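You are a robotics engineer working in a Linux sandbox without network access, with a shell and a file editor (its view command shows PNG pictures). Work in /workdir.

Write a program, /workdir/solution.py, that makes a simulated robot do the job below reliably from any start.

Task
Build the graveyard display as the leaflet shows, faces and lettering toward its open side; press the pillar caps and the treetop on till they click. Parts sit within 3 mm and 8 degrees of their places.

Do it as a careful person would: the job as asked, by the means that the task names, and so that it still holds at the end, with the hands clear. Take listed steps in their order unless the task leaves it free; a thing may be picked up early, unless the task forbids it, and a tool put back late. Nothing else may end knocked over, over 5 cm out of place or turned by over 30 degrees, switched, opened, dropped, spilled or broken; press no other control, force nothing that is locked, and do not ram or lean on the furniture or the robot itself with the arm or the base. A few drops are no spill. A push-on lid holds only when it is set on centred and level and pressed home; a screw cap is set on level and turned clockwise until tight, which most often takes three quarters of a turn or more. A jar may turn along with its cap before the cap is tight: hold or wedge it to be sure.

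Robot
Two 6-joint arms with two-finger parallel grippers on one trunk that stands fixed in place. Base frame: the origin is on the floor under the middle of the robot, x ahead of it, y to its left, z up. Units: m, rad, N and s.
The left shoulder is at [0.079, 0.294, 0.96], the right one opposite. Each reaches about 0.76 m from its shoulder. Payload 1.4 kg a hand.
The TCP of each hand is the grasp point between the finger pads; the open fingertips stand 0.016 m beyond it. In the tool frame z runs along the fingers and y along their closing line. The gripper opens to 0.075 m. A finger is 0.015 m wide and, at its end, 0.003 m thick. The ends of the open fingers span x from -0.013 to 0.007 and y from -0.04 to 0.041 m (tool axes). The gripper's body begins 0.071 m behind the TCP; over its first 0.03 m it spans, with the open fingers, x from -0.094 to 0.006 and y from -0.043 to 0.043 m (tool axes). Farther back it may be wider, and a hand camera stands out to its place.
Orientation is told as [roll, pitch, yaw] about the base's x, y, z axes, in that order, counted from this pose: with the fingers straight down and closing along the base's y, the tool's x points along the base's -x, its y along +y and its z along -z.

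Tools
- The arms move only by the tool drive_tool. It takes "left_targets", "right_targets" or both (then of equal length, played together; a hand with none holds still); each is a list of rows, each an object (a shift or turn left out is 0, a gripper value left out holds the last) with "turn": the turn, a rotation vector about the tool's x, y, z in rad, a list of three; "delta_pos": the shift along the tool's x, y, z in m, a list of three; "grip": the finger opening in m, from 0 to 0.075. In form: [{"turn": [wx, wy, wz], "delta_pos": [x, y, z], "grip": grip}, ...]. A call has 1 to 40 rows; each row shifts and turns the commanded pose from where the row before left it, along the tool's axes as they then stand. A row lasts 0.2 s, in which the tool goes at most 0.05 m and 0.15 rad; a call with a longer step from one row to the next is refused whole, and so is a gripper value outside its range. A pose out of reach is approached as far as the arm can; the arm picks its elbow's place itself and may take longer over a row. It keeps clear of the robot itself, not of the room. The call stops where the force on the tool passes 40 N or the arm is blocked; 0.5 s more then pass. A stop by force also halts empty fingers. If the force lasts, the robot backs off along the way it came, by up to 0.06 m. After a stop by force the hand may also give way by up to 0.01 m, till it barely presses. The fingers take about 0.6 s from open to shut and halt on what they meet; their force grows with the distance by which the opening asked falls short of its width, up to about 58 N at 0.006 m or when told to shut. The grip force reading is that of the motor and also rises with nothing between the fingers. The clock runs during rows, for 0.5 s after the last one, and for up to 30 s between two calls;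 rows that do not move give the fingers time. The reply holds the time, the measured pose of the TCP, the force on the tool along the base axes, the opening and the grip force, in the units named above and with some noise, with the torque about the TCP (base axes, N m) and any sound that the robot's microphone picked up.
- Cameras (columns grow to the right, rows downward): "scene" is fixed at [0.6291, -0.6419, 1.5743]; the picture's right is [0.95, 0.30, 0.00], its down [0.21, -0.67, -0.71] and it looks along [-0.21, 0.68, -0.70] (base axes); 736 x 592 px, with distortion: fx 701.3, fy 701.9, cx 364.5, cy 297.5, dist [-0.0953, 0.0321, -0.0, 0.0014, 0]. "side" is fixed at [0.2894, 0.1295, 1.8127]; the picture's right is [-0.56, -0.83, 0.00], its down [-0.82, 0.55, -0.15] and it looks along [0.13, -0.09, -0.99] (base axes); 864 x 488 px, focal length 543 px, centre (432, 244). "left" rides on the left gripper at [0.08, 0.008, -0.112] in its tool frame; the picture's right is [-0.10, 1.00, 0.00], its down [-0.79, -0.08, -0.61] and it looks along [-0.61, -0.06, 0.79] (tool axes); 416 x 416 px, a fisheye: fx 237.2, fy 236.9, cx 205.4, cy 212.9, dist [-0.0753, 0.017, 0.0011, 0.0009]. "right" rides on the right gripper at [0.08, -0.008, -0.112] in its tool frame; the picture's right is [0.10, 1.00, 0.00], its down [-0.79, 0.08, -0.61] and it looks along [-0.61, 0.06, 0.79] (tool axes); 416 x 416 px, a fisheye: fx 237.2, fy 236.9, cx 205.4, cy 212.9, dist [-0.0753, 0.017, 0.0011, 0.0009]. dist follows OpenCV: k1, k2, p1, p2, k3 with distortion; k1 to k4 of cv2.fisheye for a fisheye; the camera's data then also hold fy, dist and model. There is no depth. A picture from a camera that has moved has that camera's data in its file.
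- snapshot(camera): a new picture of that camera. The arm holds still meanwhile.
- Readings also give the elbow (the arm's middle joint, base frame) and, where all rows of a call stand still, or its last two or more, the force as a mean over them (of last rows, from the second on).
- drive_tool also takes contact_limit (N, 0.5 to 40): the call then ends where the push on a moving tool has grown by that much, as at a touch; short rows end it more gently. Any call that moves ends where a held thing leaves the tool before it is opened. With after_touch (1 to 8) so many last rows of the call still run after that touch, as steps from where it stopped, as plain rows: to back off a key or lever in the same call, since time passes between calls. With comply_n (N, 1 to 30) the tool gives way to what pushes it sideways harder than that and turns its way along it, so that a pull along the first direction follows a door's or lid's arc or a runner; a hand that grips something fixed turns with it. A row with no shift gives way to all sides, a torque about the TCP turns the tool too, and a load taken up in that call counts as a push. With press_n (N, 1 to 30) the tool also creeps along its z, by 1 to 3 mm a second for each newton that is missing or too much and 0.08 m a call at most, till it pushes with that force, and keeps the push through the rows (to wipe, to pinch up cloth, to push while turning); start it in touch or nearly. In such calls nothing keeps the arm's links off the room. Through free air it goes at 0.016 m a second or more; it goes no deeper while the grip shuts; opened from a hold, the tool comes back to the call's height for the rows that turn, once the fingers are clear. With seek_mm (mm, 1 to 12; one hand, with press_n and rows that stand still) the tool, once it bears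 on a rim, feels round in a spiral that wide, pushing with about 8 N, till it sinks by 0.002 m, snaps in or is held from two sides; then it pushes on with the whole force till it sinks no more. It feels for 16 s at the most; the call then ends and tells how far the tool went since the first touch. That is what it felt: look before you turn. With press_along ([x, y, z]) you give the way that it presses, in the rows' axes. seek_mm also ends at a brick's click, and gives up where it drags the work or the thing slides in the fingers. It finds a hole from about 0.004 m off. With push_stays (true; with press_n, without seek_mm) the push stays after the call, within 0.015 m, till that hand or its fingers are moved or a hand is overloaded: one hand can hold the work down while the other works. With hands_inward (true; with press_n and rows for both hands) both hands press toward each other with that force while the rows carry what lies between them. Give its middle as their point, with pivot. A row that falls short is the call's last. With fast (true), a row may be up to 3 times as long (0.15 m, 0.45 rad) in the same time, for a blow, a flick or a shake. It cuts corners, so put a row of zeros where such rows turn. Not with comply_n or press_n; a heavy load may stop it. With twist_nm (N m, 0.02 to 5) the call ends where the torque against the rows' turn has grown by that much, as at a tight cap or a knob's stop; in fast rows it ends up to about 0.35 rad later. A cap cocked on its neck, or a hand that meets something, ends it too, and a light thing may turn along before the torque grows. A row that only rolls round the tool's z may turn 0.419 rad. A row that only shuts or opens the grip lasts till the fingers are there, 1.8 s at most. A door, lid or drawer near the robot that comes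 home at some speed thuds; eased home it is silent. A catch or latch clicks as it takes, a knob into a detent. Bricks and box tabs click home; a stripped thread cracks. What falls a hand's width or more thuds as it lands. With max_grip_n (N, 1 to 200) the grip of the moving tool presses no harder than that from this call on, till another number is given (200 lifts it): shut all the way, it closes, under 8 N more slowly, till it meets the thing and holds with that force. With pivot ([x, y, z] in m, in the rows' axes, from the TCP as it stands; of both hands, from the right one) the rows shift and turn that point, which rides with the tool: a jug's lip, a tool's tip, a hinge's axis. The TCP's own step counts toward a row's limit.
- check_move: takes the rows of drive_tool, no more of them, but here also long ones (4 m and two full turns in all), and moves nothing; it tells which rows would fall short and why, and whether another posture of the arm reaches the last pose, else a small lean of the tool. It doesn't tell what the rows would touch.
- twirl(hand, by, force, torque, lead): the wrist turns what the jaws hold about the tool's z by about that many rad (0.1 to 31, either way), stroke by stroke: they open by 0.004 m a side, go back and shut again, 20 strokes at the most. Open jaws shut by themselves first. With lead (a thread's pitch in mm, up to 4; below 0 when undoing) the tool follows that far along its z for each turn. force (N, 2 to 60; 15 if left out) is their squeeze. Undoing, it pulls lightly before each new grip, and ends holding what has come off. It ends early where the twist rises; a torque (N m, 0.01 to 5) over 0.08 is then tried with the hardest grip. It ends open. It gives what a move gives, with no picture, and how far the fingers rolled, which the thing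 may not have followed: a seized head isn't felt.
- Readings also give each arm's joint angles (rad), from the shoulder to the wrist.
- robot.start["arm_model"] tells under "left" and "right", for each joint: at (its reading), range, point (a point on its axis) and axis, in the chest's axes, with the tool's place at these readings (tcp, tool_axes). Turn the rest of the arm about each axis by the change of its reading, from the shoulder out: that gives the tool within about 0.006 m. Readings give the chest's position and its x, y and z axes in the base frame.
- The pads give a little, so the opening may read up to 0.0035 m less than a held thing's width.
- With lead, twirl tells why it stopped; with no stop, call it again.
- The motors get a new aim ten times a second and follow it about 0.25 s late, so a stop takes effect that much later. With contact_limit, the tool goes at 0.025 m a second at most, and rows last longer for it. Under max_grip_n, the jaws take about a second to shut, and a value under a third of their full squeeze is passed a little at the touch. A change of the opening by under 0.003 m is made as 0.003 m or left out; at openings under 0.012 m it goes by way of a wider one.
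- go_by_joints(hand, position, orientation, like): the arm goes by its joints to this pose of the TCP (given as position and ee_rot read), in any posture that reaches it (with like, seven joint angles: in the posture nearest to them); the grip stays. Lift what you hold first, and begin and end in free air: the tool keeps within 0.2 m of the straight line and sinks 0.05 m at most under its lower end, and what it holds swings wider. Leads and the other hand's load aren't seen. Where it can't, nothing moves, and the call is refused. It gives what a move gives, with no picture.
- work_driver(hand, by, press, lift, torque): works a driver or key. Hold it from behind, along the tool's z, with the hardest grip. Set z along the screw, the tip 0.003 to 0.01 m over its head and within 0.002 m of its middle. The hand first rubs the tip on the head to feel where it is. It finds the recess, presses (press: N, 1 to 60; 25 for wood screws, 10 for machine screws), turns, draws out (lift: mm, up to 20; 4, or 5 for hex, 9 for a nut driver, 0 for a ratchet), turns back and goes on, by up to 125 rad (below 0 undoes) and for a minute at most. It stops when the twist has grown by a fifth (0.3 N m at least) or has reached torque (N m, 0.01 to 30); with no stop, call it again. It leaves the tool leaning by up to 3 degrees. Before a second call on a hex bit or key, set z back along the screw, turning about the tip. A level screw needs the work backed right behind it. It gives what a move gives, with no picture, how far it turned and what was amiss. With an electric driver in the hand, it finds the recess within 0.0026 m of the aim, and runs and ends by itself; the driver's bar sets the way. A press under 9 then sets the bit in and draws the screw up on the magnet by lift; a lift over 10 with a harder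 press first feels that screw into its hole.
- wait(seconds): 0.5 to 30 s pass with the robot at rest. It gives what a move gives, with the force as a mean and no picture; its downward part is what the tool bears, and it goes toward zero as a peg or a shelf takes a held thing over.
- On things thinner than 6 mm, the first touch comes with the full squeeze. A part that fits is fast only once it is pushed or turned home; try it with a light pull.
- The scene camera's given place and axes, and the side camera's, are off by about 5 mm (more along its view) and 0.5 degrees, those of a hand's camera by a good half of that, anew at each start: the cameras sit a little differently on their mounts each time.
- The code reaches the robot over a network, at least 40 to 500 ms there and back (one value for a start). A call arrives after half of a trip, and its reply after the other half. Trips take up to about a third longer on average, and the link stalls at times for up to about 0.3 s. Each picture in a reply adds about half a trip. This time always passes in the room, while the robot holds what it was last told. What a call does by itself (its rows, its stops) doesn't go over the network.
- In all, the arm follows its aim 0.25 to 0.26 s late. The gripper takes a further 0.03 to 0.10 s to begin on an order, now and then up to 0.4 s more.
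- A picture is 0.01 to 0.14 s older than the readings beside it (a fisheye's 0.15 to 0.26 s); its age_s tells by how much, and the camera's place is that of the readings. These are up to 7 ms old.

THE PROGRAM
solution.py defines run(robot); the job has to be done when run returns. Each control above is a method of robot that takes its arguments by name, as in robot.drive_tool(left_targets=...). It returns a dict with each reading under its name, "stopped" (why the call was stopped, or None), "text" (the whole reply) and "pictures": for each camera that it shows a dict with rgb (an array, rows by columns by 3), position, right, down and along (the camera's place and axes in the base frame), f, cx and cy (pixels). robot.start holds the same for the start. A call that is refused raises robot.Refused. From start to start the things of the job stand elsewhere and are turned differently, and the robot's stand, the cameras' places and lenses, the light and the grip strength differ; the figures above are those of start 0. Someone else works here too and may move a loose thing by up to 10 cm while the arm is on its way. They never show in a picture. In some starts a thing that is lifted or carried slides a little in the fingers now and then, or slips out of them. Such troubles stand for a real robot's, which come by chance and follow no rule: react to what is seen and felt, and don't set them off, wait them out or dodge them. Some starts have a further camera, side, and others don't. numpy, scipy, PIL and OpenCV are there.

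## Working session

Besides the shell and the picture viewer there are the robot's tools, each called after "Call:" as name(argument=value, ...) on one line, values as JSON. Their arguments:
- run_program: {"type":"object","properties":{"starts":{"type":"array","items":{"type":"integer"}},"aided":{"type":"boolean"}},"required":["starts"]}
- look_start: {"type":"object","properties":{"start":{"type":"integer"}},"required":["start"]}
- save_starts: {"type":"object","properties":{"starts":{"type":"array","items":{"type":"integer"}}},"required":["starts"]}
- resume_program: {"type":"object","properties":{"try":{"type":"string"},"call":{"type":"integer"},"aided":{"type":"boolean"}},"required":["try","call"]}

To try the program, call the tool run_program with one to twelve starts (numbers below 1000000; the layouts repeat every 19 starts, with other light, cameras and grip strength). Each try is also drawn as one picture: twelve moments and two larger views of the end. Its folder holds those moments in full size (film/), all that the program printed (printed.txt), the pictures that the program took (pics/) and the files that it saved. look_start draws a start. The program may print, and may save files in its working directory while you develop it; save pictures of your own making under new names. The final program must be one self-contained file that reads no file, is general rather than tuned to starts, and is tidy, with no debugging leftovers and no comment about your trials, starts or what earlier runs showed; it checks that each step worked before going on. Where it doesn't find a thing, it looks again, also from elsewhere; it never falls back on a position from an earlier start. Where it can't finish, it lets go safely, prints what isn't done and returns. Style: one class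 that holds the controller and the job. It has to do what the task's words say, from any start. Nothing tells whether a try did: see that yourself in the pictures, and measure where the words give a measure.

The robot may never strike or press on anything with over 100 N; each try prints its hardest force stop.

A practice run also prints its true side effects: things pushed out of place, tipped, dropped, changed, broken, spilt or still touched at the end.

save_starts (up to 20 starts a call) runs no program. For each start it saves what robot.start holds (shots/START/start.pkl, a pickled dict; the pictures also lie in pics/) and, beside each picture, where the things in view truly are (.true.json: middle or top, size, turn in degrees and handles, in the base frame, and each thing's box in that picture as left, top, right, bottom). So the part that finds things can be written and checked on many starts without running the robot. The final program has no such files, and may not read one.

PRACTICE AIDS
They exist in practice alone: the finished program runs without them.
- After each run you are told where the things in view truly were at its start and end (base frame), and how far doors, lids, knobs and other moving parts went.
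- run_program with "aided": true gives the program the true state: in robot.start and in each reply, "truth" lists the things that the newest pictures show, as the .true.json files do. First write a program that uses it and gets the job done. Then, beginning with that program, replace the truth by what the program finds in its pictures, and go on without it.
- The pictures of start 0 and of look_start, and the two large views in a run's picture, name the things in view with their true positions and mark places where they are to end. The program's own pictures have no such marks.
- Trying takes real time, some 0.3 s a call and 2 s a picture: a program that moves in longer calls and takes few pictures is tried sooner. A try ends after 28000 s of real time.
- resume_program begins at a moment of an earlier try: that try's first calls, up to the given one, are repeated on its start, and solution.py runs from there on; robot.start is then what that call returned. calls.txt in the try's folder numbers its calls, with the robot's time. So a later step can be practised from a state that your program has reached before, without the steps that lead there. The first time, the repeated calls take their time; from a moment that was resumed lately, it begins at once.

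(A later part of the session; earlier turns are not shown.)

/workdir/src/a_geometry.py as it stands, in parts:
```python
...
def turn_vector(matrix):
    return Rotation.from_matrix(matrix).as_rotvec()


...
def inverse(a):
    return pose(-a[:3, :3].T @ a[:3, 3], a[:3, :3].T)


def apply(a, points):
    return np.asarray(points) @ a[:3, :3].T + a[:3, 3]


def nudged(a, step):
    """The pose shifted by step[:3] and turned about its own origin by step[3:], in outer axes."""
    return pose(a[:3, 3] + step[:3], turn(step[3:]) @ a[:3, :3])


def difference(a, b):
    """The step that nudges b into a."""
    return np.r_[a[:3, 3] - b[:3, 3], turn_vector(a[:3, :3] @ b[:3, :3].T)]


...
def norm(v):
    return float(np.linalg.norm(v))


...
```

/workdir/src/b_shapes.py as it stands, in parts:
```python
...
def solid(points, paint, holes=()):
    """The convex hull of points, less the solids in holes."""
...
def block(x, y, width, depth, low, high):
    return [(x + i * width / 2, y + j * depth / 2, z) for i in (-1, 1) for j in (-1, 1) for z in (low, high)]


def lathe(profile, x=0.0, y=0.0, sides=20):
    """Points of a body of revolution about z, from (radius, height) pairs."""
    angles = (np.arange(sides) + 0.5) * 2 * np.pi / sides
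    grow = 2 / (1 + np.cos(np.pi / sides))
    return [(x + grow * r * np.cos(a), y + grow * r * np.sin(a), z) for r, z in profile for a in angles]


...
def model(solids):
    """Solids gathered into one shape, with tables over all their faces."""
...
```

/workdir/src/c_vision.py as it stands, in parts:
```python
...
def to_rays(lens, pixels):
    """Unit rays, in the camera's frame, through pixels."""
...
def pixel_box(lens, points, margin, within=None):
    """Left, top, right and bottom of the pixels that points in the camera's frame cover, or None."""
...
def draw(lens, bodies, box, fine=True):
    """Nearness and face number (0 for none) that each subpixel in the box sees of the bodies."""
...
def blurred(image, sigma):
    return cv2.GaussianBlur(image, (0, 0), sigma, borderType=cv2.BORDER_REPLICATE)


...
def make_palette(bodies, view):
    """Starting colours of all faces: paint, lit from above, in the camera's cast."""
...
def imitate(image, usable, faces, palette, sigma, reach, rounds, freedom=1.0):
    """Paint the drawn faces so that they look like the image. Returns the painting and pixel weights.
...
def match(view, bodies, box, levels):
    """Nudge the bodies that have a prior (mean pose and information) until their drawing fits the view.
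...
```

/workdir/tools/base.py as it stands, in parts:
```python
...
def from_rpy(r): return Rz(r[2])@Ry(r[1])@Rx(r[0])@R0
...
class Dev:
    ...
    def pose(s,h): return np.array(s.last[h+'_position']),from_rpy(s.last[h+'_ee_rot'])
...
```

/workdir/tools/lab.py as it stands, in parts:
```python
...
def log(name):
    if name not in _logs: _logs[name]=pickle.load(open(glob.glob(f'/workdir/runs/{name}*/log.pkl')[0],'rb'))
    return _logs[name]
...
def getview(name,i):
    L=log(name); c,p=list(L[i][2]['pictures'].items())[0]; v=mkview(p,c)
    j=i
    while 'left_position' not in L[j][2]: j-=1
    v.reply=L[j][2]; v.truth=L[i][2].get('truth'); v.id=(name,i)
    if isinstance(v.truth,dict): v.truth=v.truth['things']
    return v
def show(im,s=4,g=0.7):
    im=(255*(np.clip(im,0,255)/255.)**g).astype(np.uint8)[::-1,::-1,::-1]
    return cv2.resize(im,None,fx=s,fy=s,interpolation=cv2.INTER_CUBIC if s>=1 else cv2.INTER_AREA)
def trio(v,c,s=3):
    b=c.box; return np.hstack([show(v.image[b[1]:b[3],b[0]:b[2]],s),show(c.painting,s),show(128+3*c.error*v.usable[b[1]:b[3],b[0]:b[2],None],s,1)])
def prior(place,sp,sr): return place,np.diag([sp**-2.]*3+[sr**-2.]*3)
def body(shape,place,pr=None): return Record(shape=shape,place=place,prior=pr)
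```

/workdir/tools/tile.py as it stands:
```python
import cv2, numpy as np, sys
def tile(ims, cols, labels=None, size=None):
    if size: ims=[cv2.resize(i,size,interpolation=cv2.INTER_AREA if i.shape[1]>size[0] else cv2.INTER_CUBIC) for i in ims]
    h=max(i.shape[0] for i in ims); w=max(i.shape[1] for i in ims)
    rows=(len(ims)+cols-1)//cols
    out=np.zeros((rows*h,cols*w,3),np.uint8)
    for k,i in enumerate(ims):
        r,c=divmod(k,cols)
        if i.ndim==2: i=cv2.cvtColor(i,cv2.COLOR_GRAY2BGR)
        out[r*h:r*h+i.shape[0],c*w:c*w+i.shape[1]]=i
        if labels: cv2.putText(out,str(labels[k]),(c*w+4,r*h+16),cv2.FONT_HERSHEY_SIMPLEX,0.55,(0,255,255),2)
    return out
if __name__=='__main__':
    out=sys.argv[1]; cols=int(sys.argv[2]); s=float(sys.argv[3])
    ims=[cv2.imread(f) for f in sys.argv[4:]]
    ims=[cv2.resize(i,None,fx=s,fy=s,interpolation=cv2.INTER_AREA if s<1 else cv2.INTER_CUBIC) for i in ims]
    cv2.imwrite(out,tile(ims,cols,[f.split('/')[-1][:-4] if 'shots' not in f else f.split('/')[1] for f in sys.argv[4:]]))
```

View /workdir/tmp/a.png

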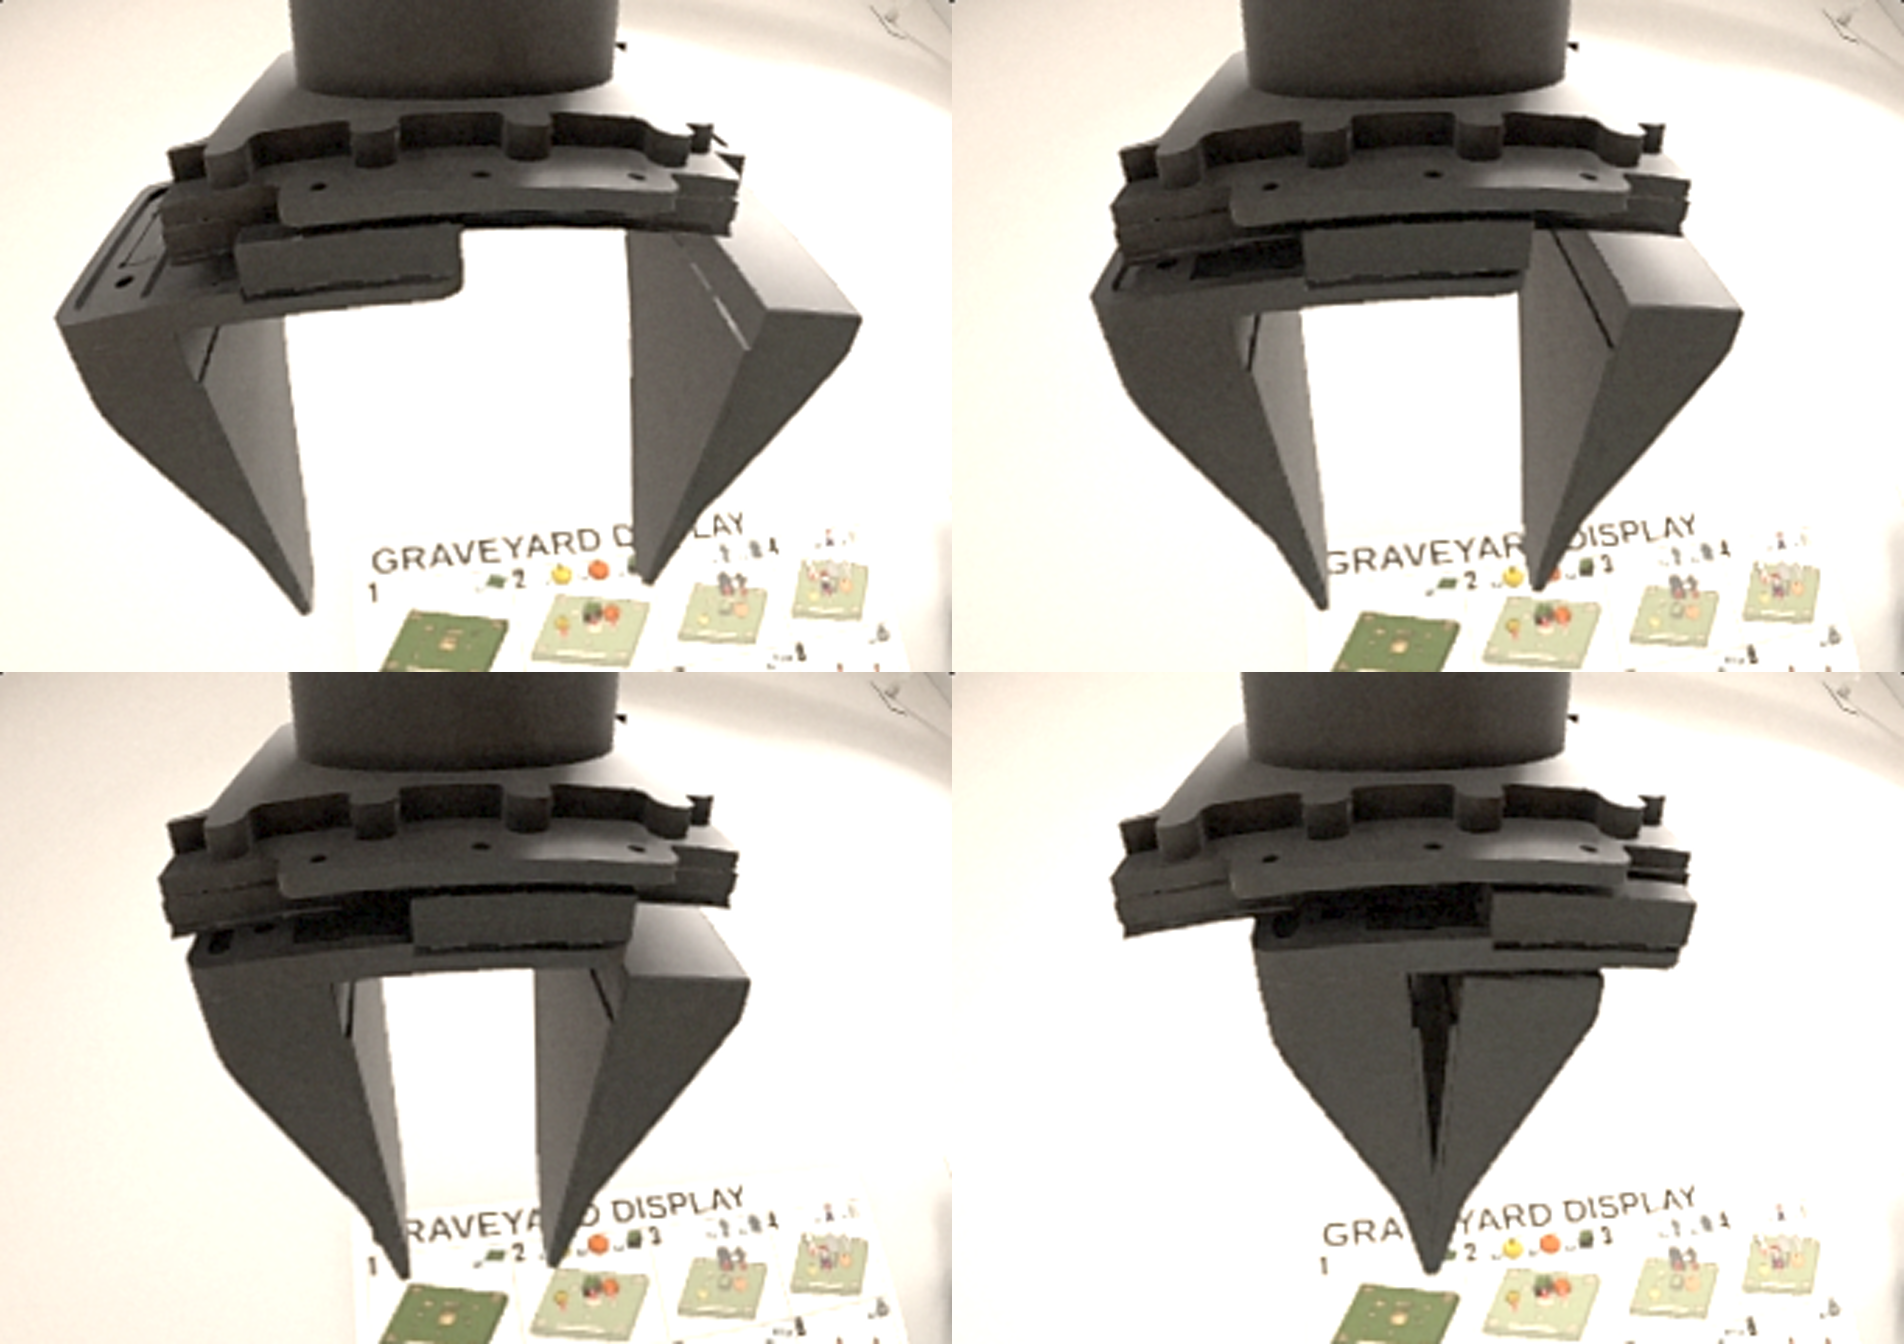

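```bash
cd /workdir && cat > tmp/t2.py <<'E'
exec(open('/workdir/tools/lab.py').read())
import base as B
V=[getview('011_start3',i) for i in (5,9,11,15)]
def mount(v,h='left'):
    T=pose(v.reply[h+'_position'],B.from_rpy(v.reply[h+'_ee_rot'])); return inverse(T)@v.pose
for st in ('0','3','5','12'):
  L=log('011_start'+st)
  for h in('left','right'):
    M=[mount(getview('011_start'+st,i),h) for i,(c,a,r) in enumerate(L) if c=='snapshot' and a['camera']==h]
    m=np.mean(M,0); print(st,h,m[:3,3]*1e3,np.round(turn_vector(m[:3,:3]),4).tolist(),np.round(m[:3,:3].T,4).tolist())
    if st=='3' and h=='left': C=m
P={'Atip':[(305,612),(373,608),(406,606),(480,601)],'Aout':[(55,318),(139,296),(188,287),None],'Aknee':[(103,413),(175,395),(222,388),(322,378)],
'Ain':[(175,333),(283,315),(333,309),(456,302)],'Anotch':[(200,380),(297,370),(347,364),(463,354)],'Aarm':[(462,290),(570,290),None,(725,293)],'Ablock':[(237,246),(352,228),(412,225),(538,220)],'Ablock2':[(462,230),(582,224),(635,226),(744,231)],
'Btip':[(650,582),(585,589),(553,595),(480,601)],'Bout':[(861,316),(791,312),(749,306),(651,306)],'Bin':[(765,309),(670,308),(627,306),(511,304)],'Bnotch':[(749,349),(660,349),(611,350),(504,352)],'Bknee':[(848,348),(780,347),(740,346),(645,344)]}
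def ray(v,p):
    u=415-(40+(p[0]+.5)/2.8-.5); w=415-(20+(p[1]+.5)/2.8-.5); return C[:3,:3]@to_rays(v.lens,[u,w])
for k,pts in P.items():
    s=1 if k[0]=='A' else -1; A=np.zeros((3,3)); b=np.zeros(3); R=[]
    for v,p in zip(V,pts):
        if p is None: continue
        r=ray(v,p); o=C[:3,3]-[0,s*v.reply['left_finger_gap']/2,0]; N=np.eye(3)-np.outer(r,r); A+=N; b+=N@o; R.append((N,o))
    X=np.linalg.solve(A,b); print(k,X*1e3,[round(norm(N@(X-o))*1e3,2) for N,o in R])
def onp(v,p,ax,val):
    r=ray(v,p); return (C[:3,3]+r*(val*1e-3-C[ax,3])/r[ax])*1e3
print('inner far A',[onp(V[0],p,1,37.5) for p in [(285,315),(313,580),(312,605)]])
print('inner far B',[onp(V[0],p,1,-37.5) for p in [(628,232),(635,560),(642,580)]])
print('inner near A',[onp(V[0],p,1,37.5) for p in [(200,380),(262,510),(305,605)]])
E
python tmp/t2.py
```

```text
0 left [  80.71    8.57 -111.84] [-0.4956, -0.5464, 1.6008] [[-0.0965, 0.9953, 0.0003], [-0.7878, -0.0762, -0.6112], [-0.6084, -0.0592, 0.7914]]
0 right [  79.91   -6.95 -111.09] [-0.533, -0.4823, 1.4156] [[0.0978, 0.9952, -0.0006], [-0.7878, 0.077, -0.6111], [-0.6081, 0.0602, 0.7915]]
3 left [  80.88    7.77 -111.8 ] [-0.4946, -0.5469, 1.6012] [[-0.0971, 0.9953, 0.0011], [-0.788, -0.0762, -0.611], [-0.608, -0.0602, 0.7916]]
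3 right [  80.32   -6.98 -111.47] [-0.5325, -0.4821, 1.4157] [[0.0977, 0.9952, -0.0005], [-0.7881, 0.0771, -0.6107], [-0.6077, 0.0601, 0.7919]]
5 left [  80.99    7.65 -111.91] [-0.4948, -0.5467, 1.6009] [[-0.0968, 0.9953, 0.0009], [-0.788, -0.0761, -0.611], [-0.6081, -0.0598, 0.7916]]
5 right [  80.62   -7.06 -111.55] [-0.5328, -0.4822, 1.4157] [[0.0977, 0.9952, -0.0006], [-0.788, 0.077, -0.6109], [-0.6079, 0.0602, 0.7917]]
12 left [  80.62    7.06 -111.62] [-0.4952, -0.5471, 1.602] [[-0.0978, 0.9952, 0.0005], [-0.7876, -0.0771, -0.6113], [-0.6083, -0.0602, 0.7914]]
12 right [  80.92   -7.37 -111.49] [-0.5335, -0.483, 1.4166] [[0.0967, 0.9953, -0.0008], [-0.7875, 0.076, -0.6116], [-0.6087, 0.0598, 0.7912]]
Atip [11.3   0.2   9.84] [0.18, 0.11, 0.47, 0.28]
Aout [  6.82  24.01 -68.87] [0.2, 0.15, 0.06]
Aknee [  7.3   23.28 -50.15] [0.98, 0.7, 0.46, 0.37]
Ain [ 10.86   3.54 -64.52] [0.09, 0.46, 0.57, 0.28]
Anotch [ 10.35   2.91 -55.01] [0.33, 0.17, 0.58, 0.35]
Aarm [  8.23 -34.86 -63.89] [0.42, 0.41, 0.24]
Ablock [  7.84  -6.89 -74.52] [0.17, 0.24, 0.31, 0.21]
Ablock2 [  8.97 -34.92 -74.34] [0.46, 0.1, 0.54, 0.46]
Btip [11.51 -0.21  9.36] [0.32, 0.28, 0.55, 0.29]
Bout [ 10.1  -23.34 -62.46] [0.3, 0.31, 0.43, 0.27]
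Bin [ 10.    -3.99 -62.34] [0.03, 0.63, 0.68, 0.47]
Bnotch [ 10.63  -3.09 -55.07] [0.07, 0.06, 0.18, 0.15]
Bknee [  9.77 -23.85 -55.18] [0.41, 0.26, 0.42, 0.29]
inner far A [array([-37.44,  37.5 , -32.15]), array([-0.86, 37.5 , 16.16]), array([ 5.86, 37.5 , 16.14])]
inner far B [array([-42.69, -37.5 , -45.79]), array([  1.62, -37.5 ,  14.91]), array([  7.87, -37.5 ,  13.82])]
inner near A [array([ 15.93,  37.5 , -59.69]), array([ 11.35,  37.5 , -26.06]), array([ 9.73, 37.5 ,  9.38])]
```

```bash
cd /workdir && python -c "
exec(open('tools/lab.py').read())
L=log('010')
I=[i for i,(c,a,r) in enumerate(L) if c=='snapshot' and a['camera']=='right' and i>48]; print(I)
ims=[show(getview('010',i).image[90:400,40:380],1.9,0.55) for i in I]
cv2.imwrite('tmp/a.png',tile(ims,3,I))
"
```

```text
[51, 53, 55, 57, 60, 63]
```

View /workdir/tmp/a.png

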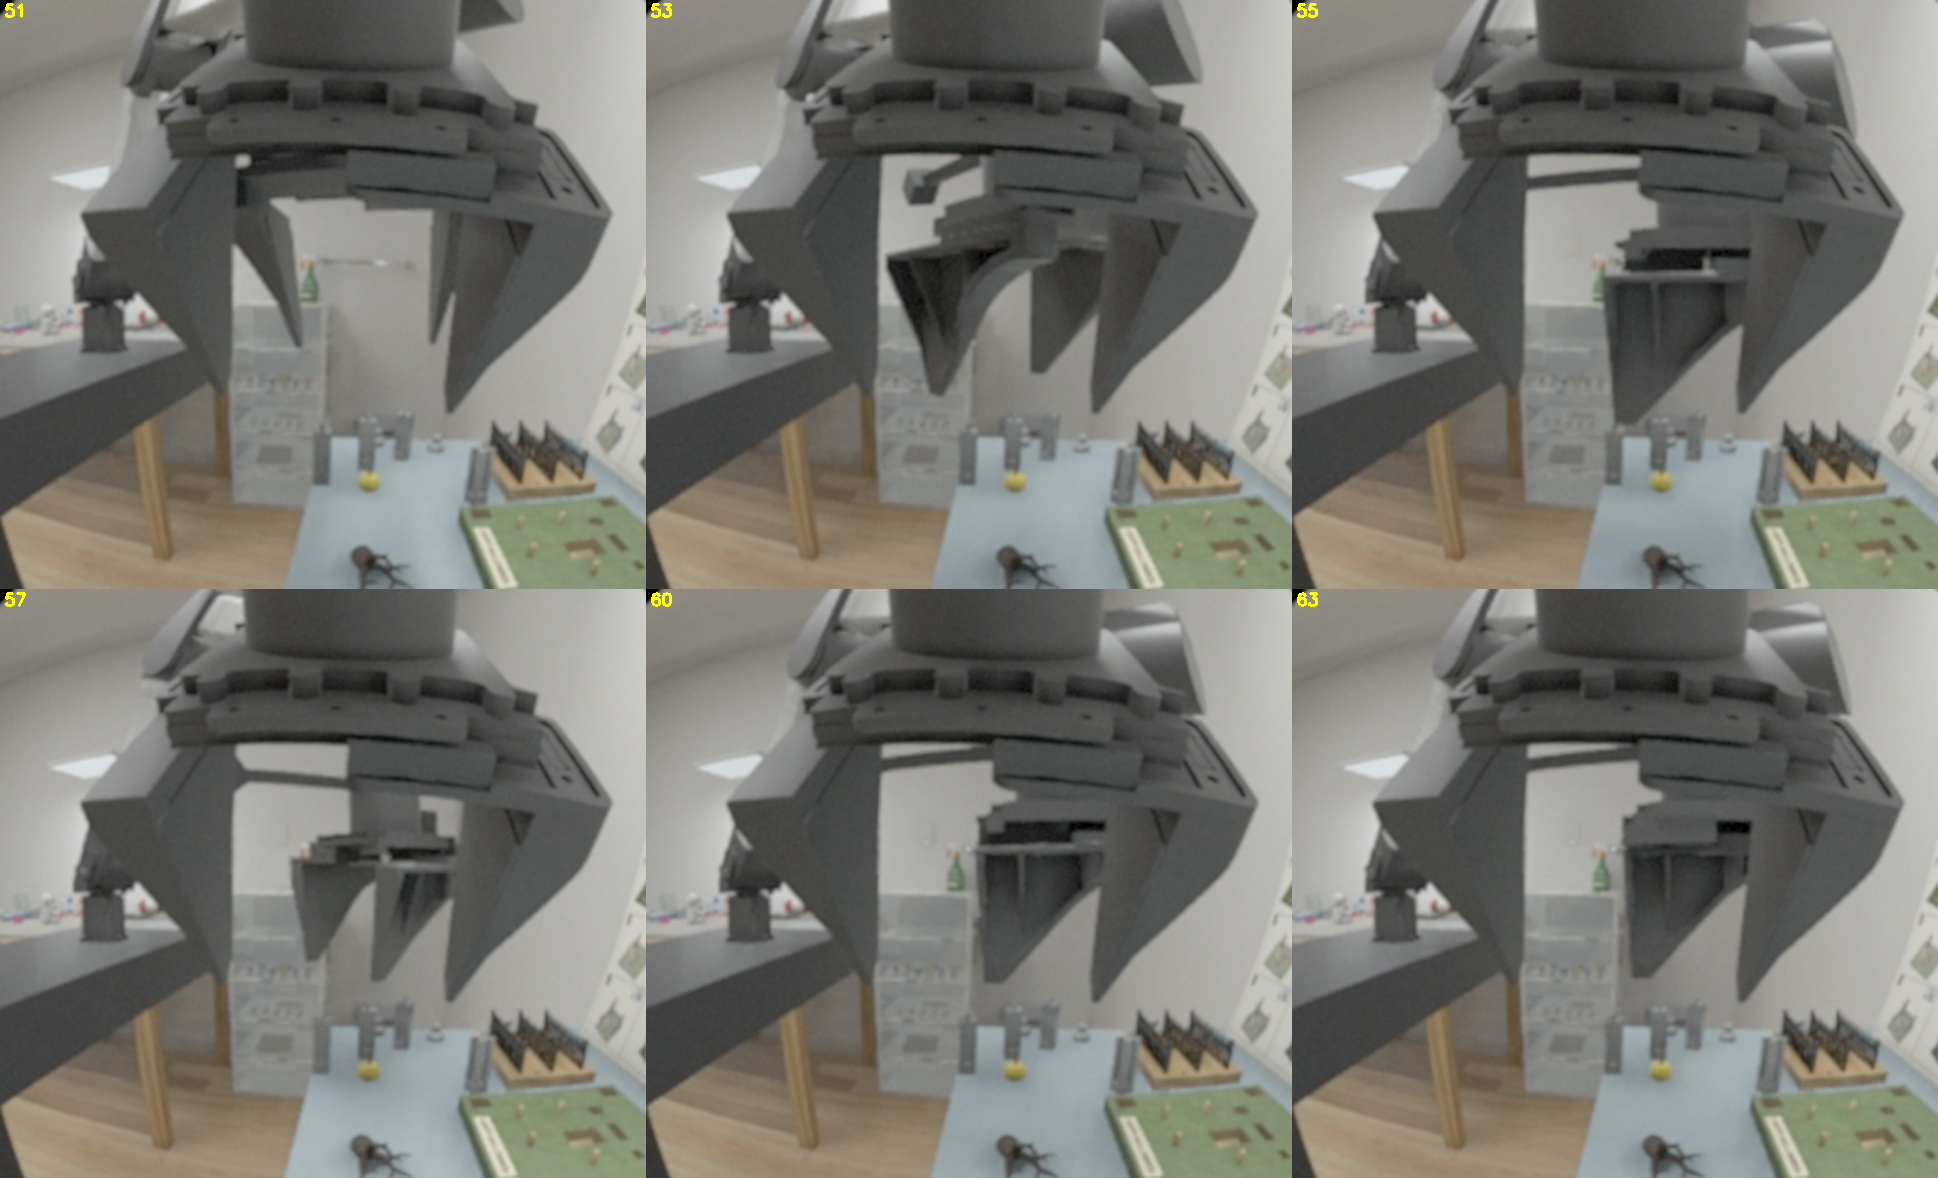

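```bash
cd /workdir && cat > tools/refine.py <<'E'
exec(open('/workdir/tools/lab.py').read())
import base as B, multiprocessing as mp, copy as _copy
def mount(v):
    h=v.cam; T=pose(v.reply[h+'_position'],B.from_rpy(v.reply[h+'_ee_rot'])); return inverse(T)@v.pose
def pieces(shape): return [p for s in shape.solids for p in [s]+list(s.holes)]
def facemap(new,old):
    m=np.zeros(len(new.normals),int)
    for a,b in zip(pieces(new),pieces(old)):
        d=a.normals@b.normals.T
        m[a.first:a.first+len(a.normals)]=b.first+d.argmax(1)
    return m
def paint(faces,pal,sigma):
    h,w=faces.shape[1:]; own=pal.owner[faces]
    col=pal.base*np.exp(pal.shade[:,None]+pal.tint[pal.group]).astype(np.float32); col[0]=0
    light=pal.light.ravel()[own*(h*w)+np.arange(h*w).reshape(h,w)]
    return blurred((col.take(faces,0)*light[...,None]).mean(0)+(own==0).mean(0,dtype=np.float32)[...,None]*pal.ground,sigma)
_G={}
def _work(k):
    it=_G['items'][k]; P=_G['P']; build=_G['build']; X=_G['X'][it.key]; v=it.view; extra=_G['extra']; free=_G['free']
    def shp(n=None,h=0):
        key=(it.args,n)
        if key not in _G['cache']:
            Q=dict(P)
            if n: Q[n]+=h
            _G['cache'][key]=build(Record(**Q),*it.args)
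        return _G['cache'][key]
    S=shp(); place=it.pre@X; others=it.others
    box=it.box or pixel_box(v.lens,apply(place,S.frame),10)
    area=np.s_[box[1]:box[3],box[0]:box[2]]; im=v.image[area]; im=blurred(im,extra) if extra else im
    bodies=[body(S,place)]+others; sigma=np.hypot(getattr(v,'blur',v.lens.blur),extra)
    pal=make_palette(bodies,v); near,faces=draw(v.lens,bodies,box)
    c=imitate(im,v.usable[area].astype(np.float32),faces,pal,sigma,_G['reach']+2*extra,6,freedom=1/(1+extra**2)); c.box=box
    cost=float(np.sum(np.log1p(c.misfit/6)*v.usable[area]))
    if free is None: return cost,trio(v,c,it.zoom)
    J=[]; h=_G['h']*(1+extra); n0=len(S.normals)
    for j in range(6):
        s=np.zeros(6); s[j]=h*1e-3/(1 if j<3 else S.radius)
        J.append((paint(draw(v.lens,[body(S,it.pre@nudged(X,s))]+others,box)[1],pal,sigma)-c.painting).ravel()/s[j])
    for n in free:
        S2=shp(n,h); f=draw(v.lens,[body(S2,place)]+others,box)[1]
        m=np.r_[0,1+facemap(S2,S),1+n0+np.arange(sum(len(o.shape.normals) for o in others))].astype(np.int32)
        J.append((paint(m[f],pal,sigma)-c.painting).ravel()/h)
    J=np.array(J); w=np.repeat(c.weight.ravel(),3); k=np.abs(J).max(0)>0; J=J[:,k].astype(float); Jw=J*w[k]
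    return cost,0.05*Jw@J.T,0.05*Jw@c.error.ravel()[k]
def item(view,key,pre=np.eye(4),args=(),others=(),box=None,zoom=3): return Record(view=view,key=key,pre=pre,args=args,others=list(others),box=box,zoom=zoom)
def pictures(build,P,items,X,extra=0,reach=4):
    _G.update(items=items,P=P,build=build,X=X,extra=extra,free=None,cache={},reach=reach); return [_work(k) for k in range(len(items))]
def refine(build,P,free,items,X,priors,levels,h=0.25,sp=2.0,reach=4,gain=1.3,quiet=False):
    P0=dict(P); keys=list(X); n=len(free); N=n+6*len(keys)
    for extra in levels:
        _G.update(items=items,P=P,build=build,X=X,extra=extra,free=free,cache={},h=h,reach=reach)
        with mp.get_context('fork').Pool(2) as pool: R=pool.map(_work,range(len(items)))
        H=np.zeros((N,N)); g=np.zeros(N)
        for it,(c,A,b) in zip(items,R):
            i=np.r_[n+6*keys.index(it.key)+np.arange(6),np.arange(n)].astype(int); H[np.ix_(i,i)]+=A/gain; g[i]+=b
        for j,f in enumerate(free): H[j,j]+=sp**-2; g[j]+=(P0[f]-P[f])*sp**-2
        for j,k in enumerate(keys):
            m,I=priors[k]; s=np.s_[n+6*j:n+6*j+6]; H[s,s]+=I; g[s]+=I@difference(m,X[k])
        d=np.linalg.solve(H,g)
        for j,f in enumerate(free): P[f]+=np.clip(d[j],-1-extra,1+extra)
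        for j,k in enumerate(keys): X[k]=nudged(X[k],d[n+6*j:n+6*j+6])
        if not quiet: print('level',extra,'cost',round(sum(r[0] for r in R)),'step',np.abs(d[:n]).max() if n else 0,flush=True)
    sd=np.sqrt(np.diag(np.linalg.inv(H)))
    print(', '.join(f'{f}={P[f]:.2f}'+(f'(~{sd[j]:.1f})' if sd[j]>0.15 else '') for j,f in enumerate(free)))
    return P,X
def snaps(name,cam=None): return [i for i,(c,a,r) in enumerate(log(name)) if c=='snapshot' and cam in (None,a['camera'])]
D6=np.array([1e3]*3+[1/DEG]*3)
E
cat > tmp/t3.py <<'E'
exec(open('/workdir/tools/refine.py').read())
P=dict(tz=16,tx=6,tw=12.5,tt=3,tr=2,k1z=2,k1y=6.5,k2z=-44,k2y=23.5,k2zb=-49,k2yb=24,taz=-62.5,tbz=-56,tay=24,tby=23.5,fz=-45,fx=-52,nz=-49,ny=3,vz=-8,fxt=5,az=-58,ay=-35,ax=3.5,bz=-68,by=-7,far=-80)
def hand(p,gap,sign):
    S=[]
    def far(z): return p.tx-p.tw+(p.fx-p.tx+p.tw)*(p.tz-z)/(p.tz-p.fz)
    def near(z): return p.tx+(p.fxt-p.tx)*(p.tz-z)/(p.tz+56)
    for s,kz,ky,top,ty in((1,p.k2z,p.k2y,p.taz,p.tay),(-1,p.k2zb,p.k2yb,p.tbz,p.tby)):
        def ring(z,y0,y1,inset=0): return [(x,sign*s*(gap/2+y),z) for x in(near(z)-inset,far(z)+inset) for y in(y0,y1)]
        S.append(solid(ring(p.tz,0,p.tt-1,p.tr)+ring(p.tz-p.tr,0,p.tt)+ring(p.k1z,0,p.k1y),'hand'))
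        S.append(solid(ring(p.k1z,0,p.k1y)+ring(kz,0,ky)+ring(top,0,ty),'hand'))
    def slab(x0,x1,y0,y1,z0,z1): return solid([(x,sign*y,z) for x in(x0,x1) for y in(y0,y1) for z in(z0,z1)],'hand')
    S.append(slab(p.ax,-12,gap/2+p.ay,gap/2+5,p.az,p.taz))
    S.append(slab(p.ax,-12,gap/2+p.ay,gap/2+p.by,p.taz,p.bz))
    S.append(slab(p.far,-40,-gap/2-p.tby,-gap/2,p.tbz,p.tbz+4))
    S.append(slab(p.far,0,gap/2,gap/2+p.tay,p.taz,p.taz+4))
    return model(S)
BODY=model([solid(block(-40,0,94,90,-95,-69),'hand'),solid(lathe([(33,-95),(33,-170)],-44,0,12),'hand')])
items=[];X={};pr={}
for st in('0','3','5','12'):
    n='011_start'+st
    for h,I in(('left',[0,2,3,5]),('right',[0,1,2])):
        for k in I:
            v=getview(n,snaps(n,h)[k]); key=(st,h)
            if key not in X: X[key]=inverse(mount(v)); pr[key]=prior(X[key],.004,.006)
            items.append(item(v,key,args=(v.reply[h+'_finger_gap']*1e3,1 if h=='left' else -1),box=(40,150,390,370),zoom=1.8))
def masks():
    for it in items:
        v=it.view; m=draw(v.lens,[body(BODY,X[it.key])],(0,0,416,416),False)[1][0]>0
        v.usable=v.lens.usable&~(cv2.dilate(m.astype(np.uint8),np.ones((7,7)))>0)
if __name__=='__main__':
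  for key in X:
    it=[i for i in items if i.key==key][0]; masks(); b=body(hand(Record(**P),*it.args),X[key],pr[key]); match(it.view,[b],it.box,[5,5,4,3,2,2,1,1]); X[key]=b.place
  masks()
  free=[k for k in P if k not in('tz','tx','nz','ny','vz','fz')]
  refine(hand,P,free,items,X,pr,[1.5,1,0.5,0])
  for k in X: print(k,difference(inverse(X[k]),inverse(pr[k][0]))*D6)
  pickle.dump((P,X),open('tmp/hand.pkl','wb'))
  cv2.imwrite('tmp/a.png',tile([r[1] for r in pictures(hand,P,[items[i] for i in(7,9,10,11)],X)],1))
E
time python tmp/t3.py
```

```text
level 1.5 cost 212367 step 3.538897758703684
level 1 cost 216517 step 0.7406687168850385
level 0.5 cost 242300 step 0.5322121332588444
level 0 cost 215447 step 0.296623893007084
tw=14.23, tt=3.97, tr=-0.96, k1z=0.09, k1y=5.38, k2z=-44.53, k2y=22.57, k2zb=-48.77, k2yb=23.76, taz=-63.93, tbz=-57.63, tay=23.47, tby=23.68, fx=-52.40, fxt=6.15, az=-58.46, ay=-34.87, ax=5.12, bz=-66.12, by=-6.43, far=-80.00(~2.0)
('0', 'left') [-7.74 -3.26  8.65  0.5   0.92  0.19]
('0', 'right') [ 0.23 -0.13  2.08 -0.19  1.48  0.22]
('3', 'left') [-4.18  0.26  3.54  0.38  1.17 -0.14]
('3', 'right') [-5.36  0.23  5.19 -0.22  1.07  0.23]
('5', 'left') [-0.35 -1.32  6.92  0.3   1.39 -0.49]
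('5', 'right') [-2.18 -3.35  0.77 -0.4   1.2   0.55]
('12', 'left') [-0.96  2.43 -0.44  0.2   1.41 -0.57]
('12', 'right') [-4.38 -0.3   7.95 -0.37  0.99  0.19]
real	0m23.546s
user	0m36.276s
sys	0m2.873s
```

View /workdir/tmp/a.png

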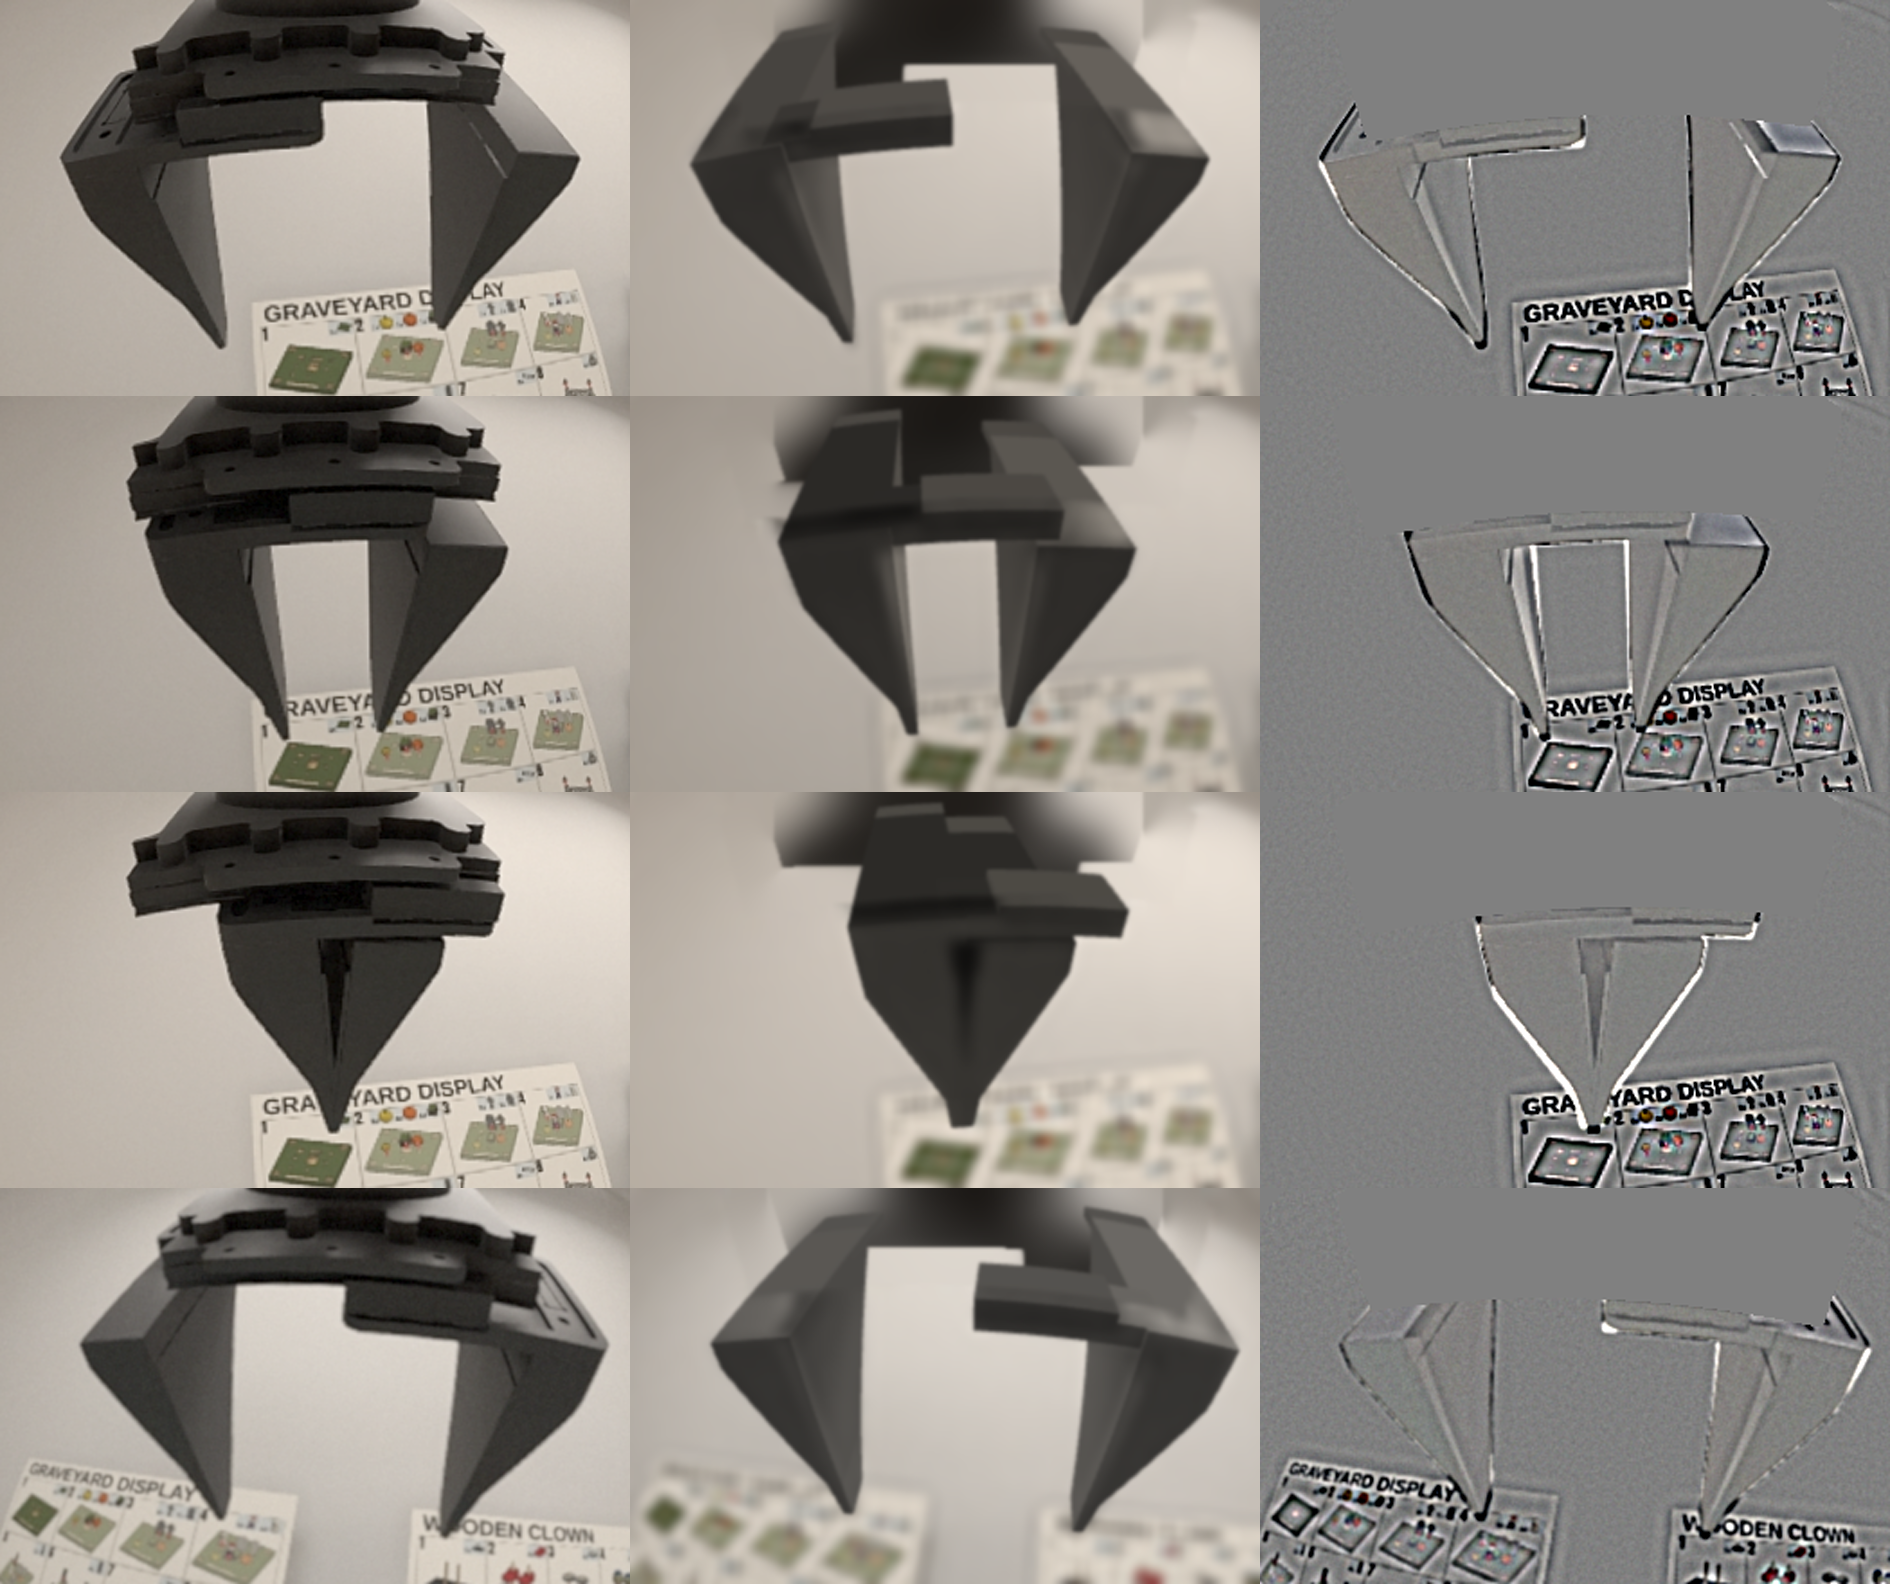

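```bash
cd /workdir && cat > tmp/t3.py <<'E'
exec(open('/workdir/tools/refine.py').read())
P=dict(tz=16,tx=6,tw=13,tt=2.5,tr=1.5,ti=0,k1z=0,k1y=5.4,k1i=0.7,k1f=0.7,k2z=-44,k2y=23.,k2zb=-49,k2yb=24,taz=-63.5,tbz=-57,tay=24,tby=23.5,fz=-45,fx=-52,f1=-19,ny=3.5,nf=3,fxt=5,az=-58,ay=-35,ax=4.5,bz=-67,by=-7,far=-80,k1x=6,k1xo=6,k2xo=5,tb=0.5)
def hand(p,gap,sign):
    S=[]
    def far(z): return p.f1+(p.fx-p.f1)*(p.k1z-z)/(p.k1z-p.fz)
    for s,kz,ky,top,ty in((1,p.k2z,p.k2y,p.taz,p.tay),(-1,p.k2zb,p.k2yb,p.tbz,p.tby)):
        def Y(pts): return [(x,sign*s*(gap/2+y),z) for x,y,z in pts]
        def ring(z,y): 
            f=(p.k1z-z)/(p.k1z+49)
            return [(p.k1x+f*(p.fxt-p.k1x),p.k1i+f*(p.ny-p.k1i),z),(p.k1xo+f*(p.k2xo-p.k1xo),y,z),(far(z),p.k1f+f*(p.nf-p.k1f),z),(far(z),y,z)]
        tip=[(x,y,p.tz-p.tr) for x in(p.tx,p.tx-p.tw) for y in(p.ti,p.tt)]+[(x,y,p.tz) for x in(p.tx-p.tr,p.tx-p.tw+p.tr) for y in(p.ti+p.tb,p.tt-p.tb)]
        S.append(solid(Y(tip+ring(p.k1z,p.k1y)),'hand'))
        S.append(solid(Y(ring(p.k1z,p.k1y)+ring(kz,ky)+ring(top,ty)),'hand'))
    def slab(x0,x1,y0,y1,z0,z1): return solid([(x,sign*y,z) for x in(x0,x1) for y in(y0,y1) for z in(z0,z1)],'hand')
    S.append(slab(p.ax,-12,gap/2+p.ay,gap/2+5,p.az,p.taz))
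    S.append(slab(p.ax,-12,gap/2+p.ay,gap/2+p.by,p.taz,p.bz))
    S.append(slab(p.far,0,gap/2+4,gap/2+p.tay,p.taz,p.taz+4))
    return model(S)
BODY=model([solid(block(-40,0,94,90,-95,-69),'hand'),solid(lathe([(33,-95),(33,-170)],-44,0,12),'hand')])
items=[];X={};pr={}
for st in('0','3','5','12'):
    n='011_start'+st
    for h,I in(('left',[0,2,3,4]),('right',[0,1])):
        for k in I:
            v=getview(n,snaps(n,h)[k]); key=(st,h)
            if key not in X: X[key]=inverse(mount(v)); pr[key]=prior(X[key],.004,.006)
            items.append(item(v,key,args=(v.reply[h+'_finger_gap']*1e3,1 if h=='left' else -1),box=(40,150,390,370),zoom=1.8))
def masks():
    for it in items:
        v=it.view; m=draw(v.lens,[body(BODY,X[it.key])],(0,0,416,416),False)[1][0]>0
        v.usable=v.lens.usable&~(cv2.dilate(m.astype(np.uint8),np.ones((7,7)))>0)
if __name__=='__main__':
  for key in X:
    it=[i for i in items if i.key==key][0]; masks(); b=body(hand(Record(**P),*it.args),X[key],pr[key]); match(it.view,[b],it.box,[5,5,4,3,2,2,1,1]); X[key]=b.place
  masks()
  for it in items[::2]:
    cs=[]
    for s in(.4,.55,.7,.85,1.,1.2,1.4):
        it.view.blur=s; cs.append(pictures(hand,P,[it],X)[0][0])
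    it.view.lens.blur=it.view.blur=(.4,.55,.7,.85,1.,1.2,1.4)[np.argmin(cs)]; print(it.key,it.view.blur,end='; ')
  free=[k for k in P if k not in('tz','tx','fz','far')]
  refine(hand,P,free,items,X,pr,[1.5,1,0.5,0,0,0])
  for k in X: print(k,difference(inverse(X[k]),inverse(pr[k][0]))*D6)
  pickle.dump((P,X),open('tmp/hand.pkl','wb'))
  cv2.imwrite('tmp/a.png',tile([r[1] for r in pictures(hand,P,[items[i] for i in(6,8,9,10)],X)],1))
E
time python tmp/t3.py
```

```text
('0', 'left') 0.4; ('0', 'left') 0.4; ('0', 'right') 0.7; ('3', 'left') 0.4; ('3', 'left') 0.4; ('3', 'right') 0.7; ('5', 'left') 0.4; ('5', 'left') 0.4; ('5', 'right') 0.55; ('12', 'left') 0.85; ('12', 'left') 0.85; ('12', 'right') 0.4; level 1.5 cost 161549 step 6.151136869599186
level 1 cost 160699 step 1.0300511953470755
level 0.5 cost 177517 step 0.40989889235699023
level 0 cost 162255 step 0.1649232020628601
level 0 cost 161357 step 0.24721398228981714
level 0 cost 160792 step 0.49411543279608294
tw=11.87, tt=3.88, tr=-0.99, ti=-0.11, k1z=-0.03, k1y=5.38, k1i=0.94, k1f=0.26, k2z=-44.30, k2y=23.87, k2zb=-49.39, k2yb=25.54, taz=-63.38, tbz=-57.15, tay=24.94, tby=24.90, fx=-54.43, f1=-20.51, ny=3.98, nf=2.44, fxt=4.87, az=-57.97, ay=-34.48, ax=4.71, bz=-67.83(~1.0), by=-5.70, k1x=5.26, k1xo=5.98, k2xo=5.05, tb=-0.37
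('0', 'left') [-6.96 -2.45  8.97  0.76  0.57  0.41]
('0', 'right') [ 1.79 -1.17  2.77 -0.41  0.66 -0.09]
('3', 'left') [-3.46  1.14  3.75  0.68  0.9   0.06]
('3', 'right') [-4.12 -0.71  5.69 -0.39  0.4  -0.07]
('5', 'left') [ 0.97 -0.16  7.53  0.59  0.69 -0.12]
('5', 'right') [-1.29 -4.51  1.17 -0.65  0.75  0.23]
('12', 'left') [ 0.27  3.59 -0.    0.58  0.82 -0.31]
('12', 'right') [-3.46 -1.28  8.42 -0.55  0.5  -0.13]
real	0m42.991s
user	1m5.991s
sys	0m6.195s
```

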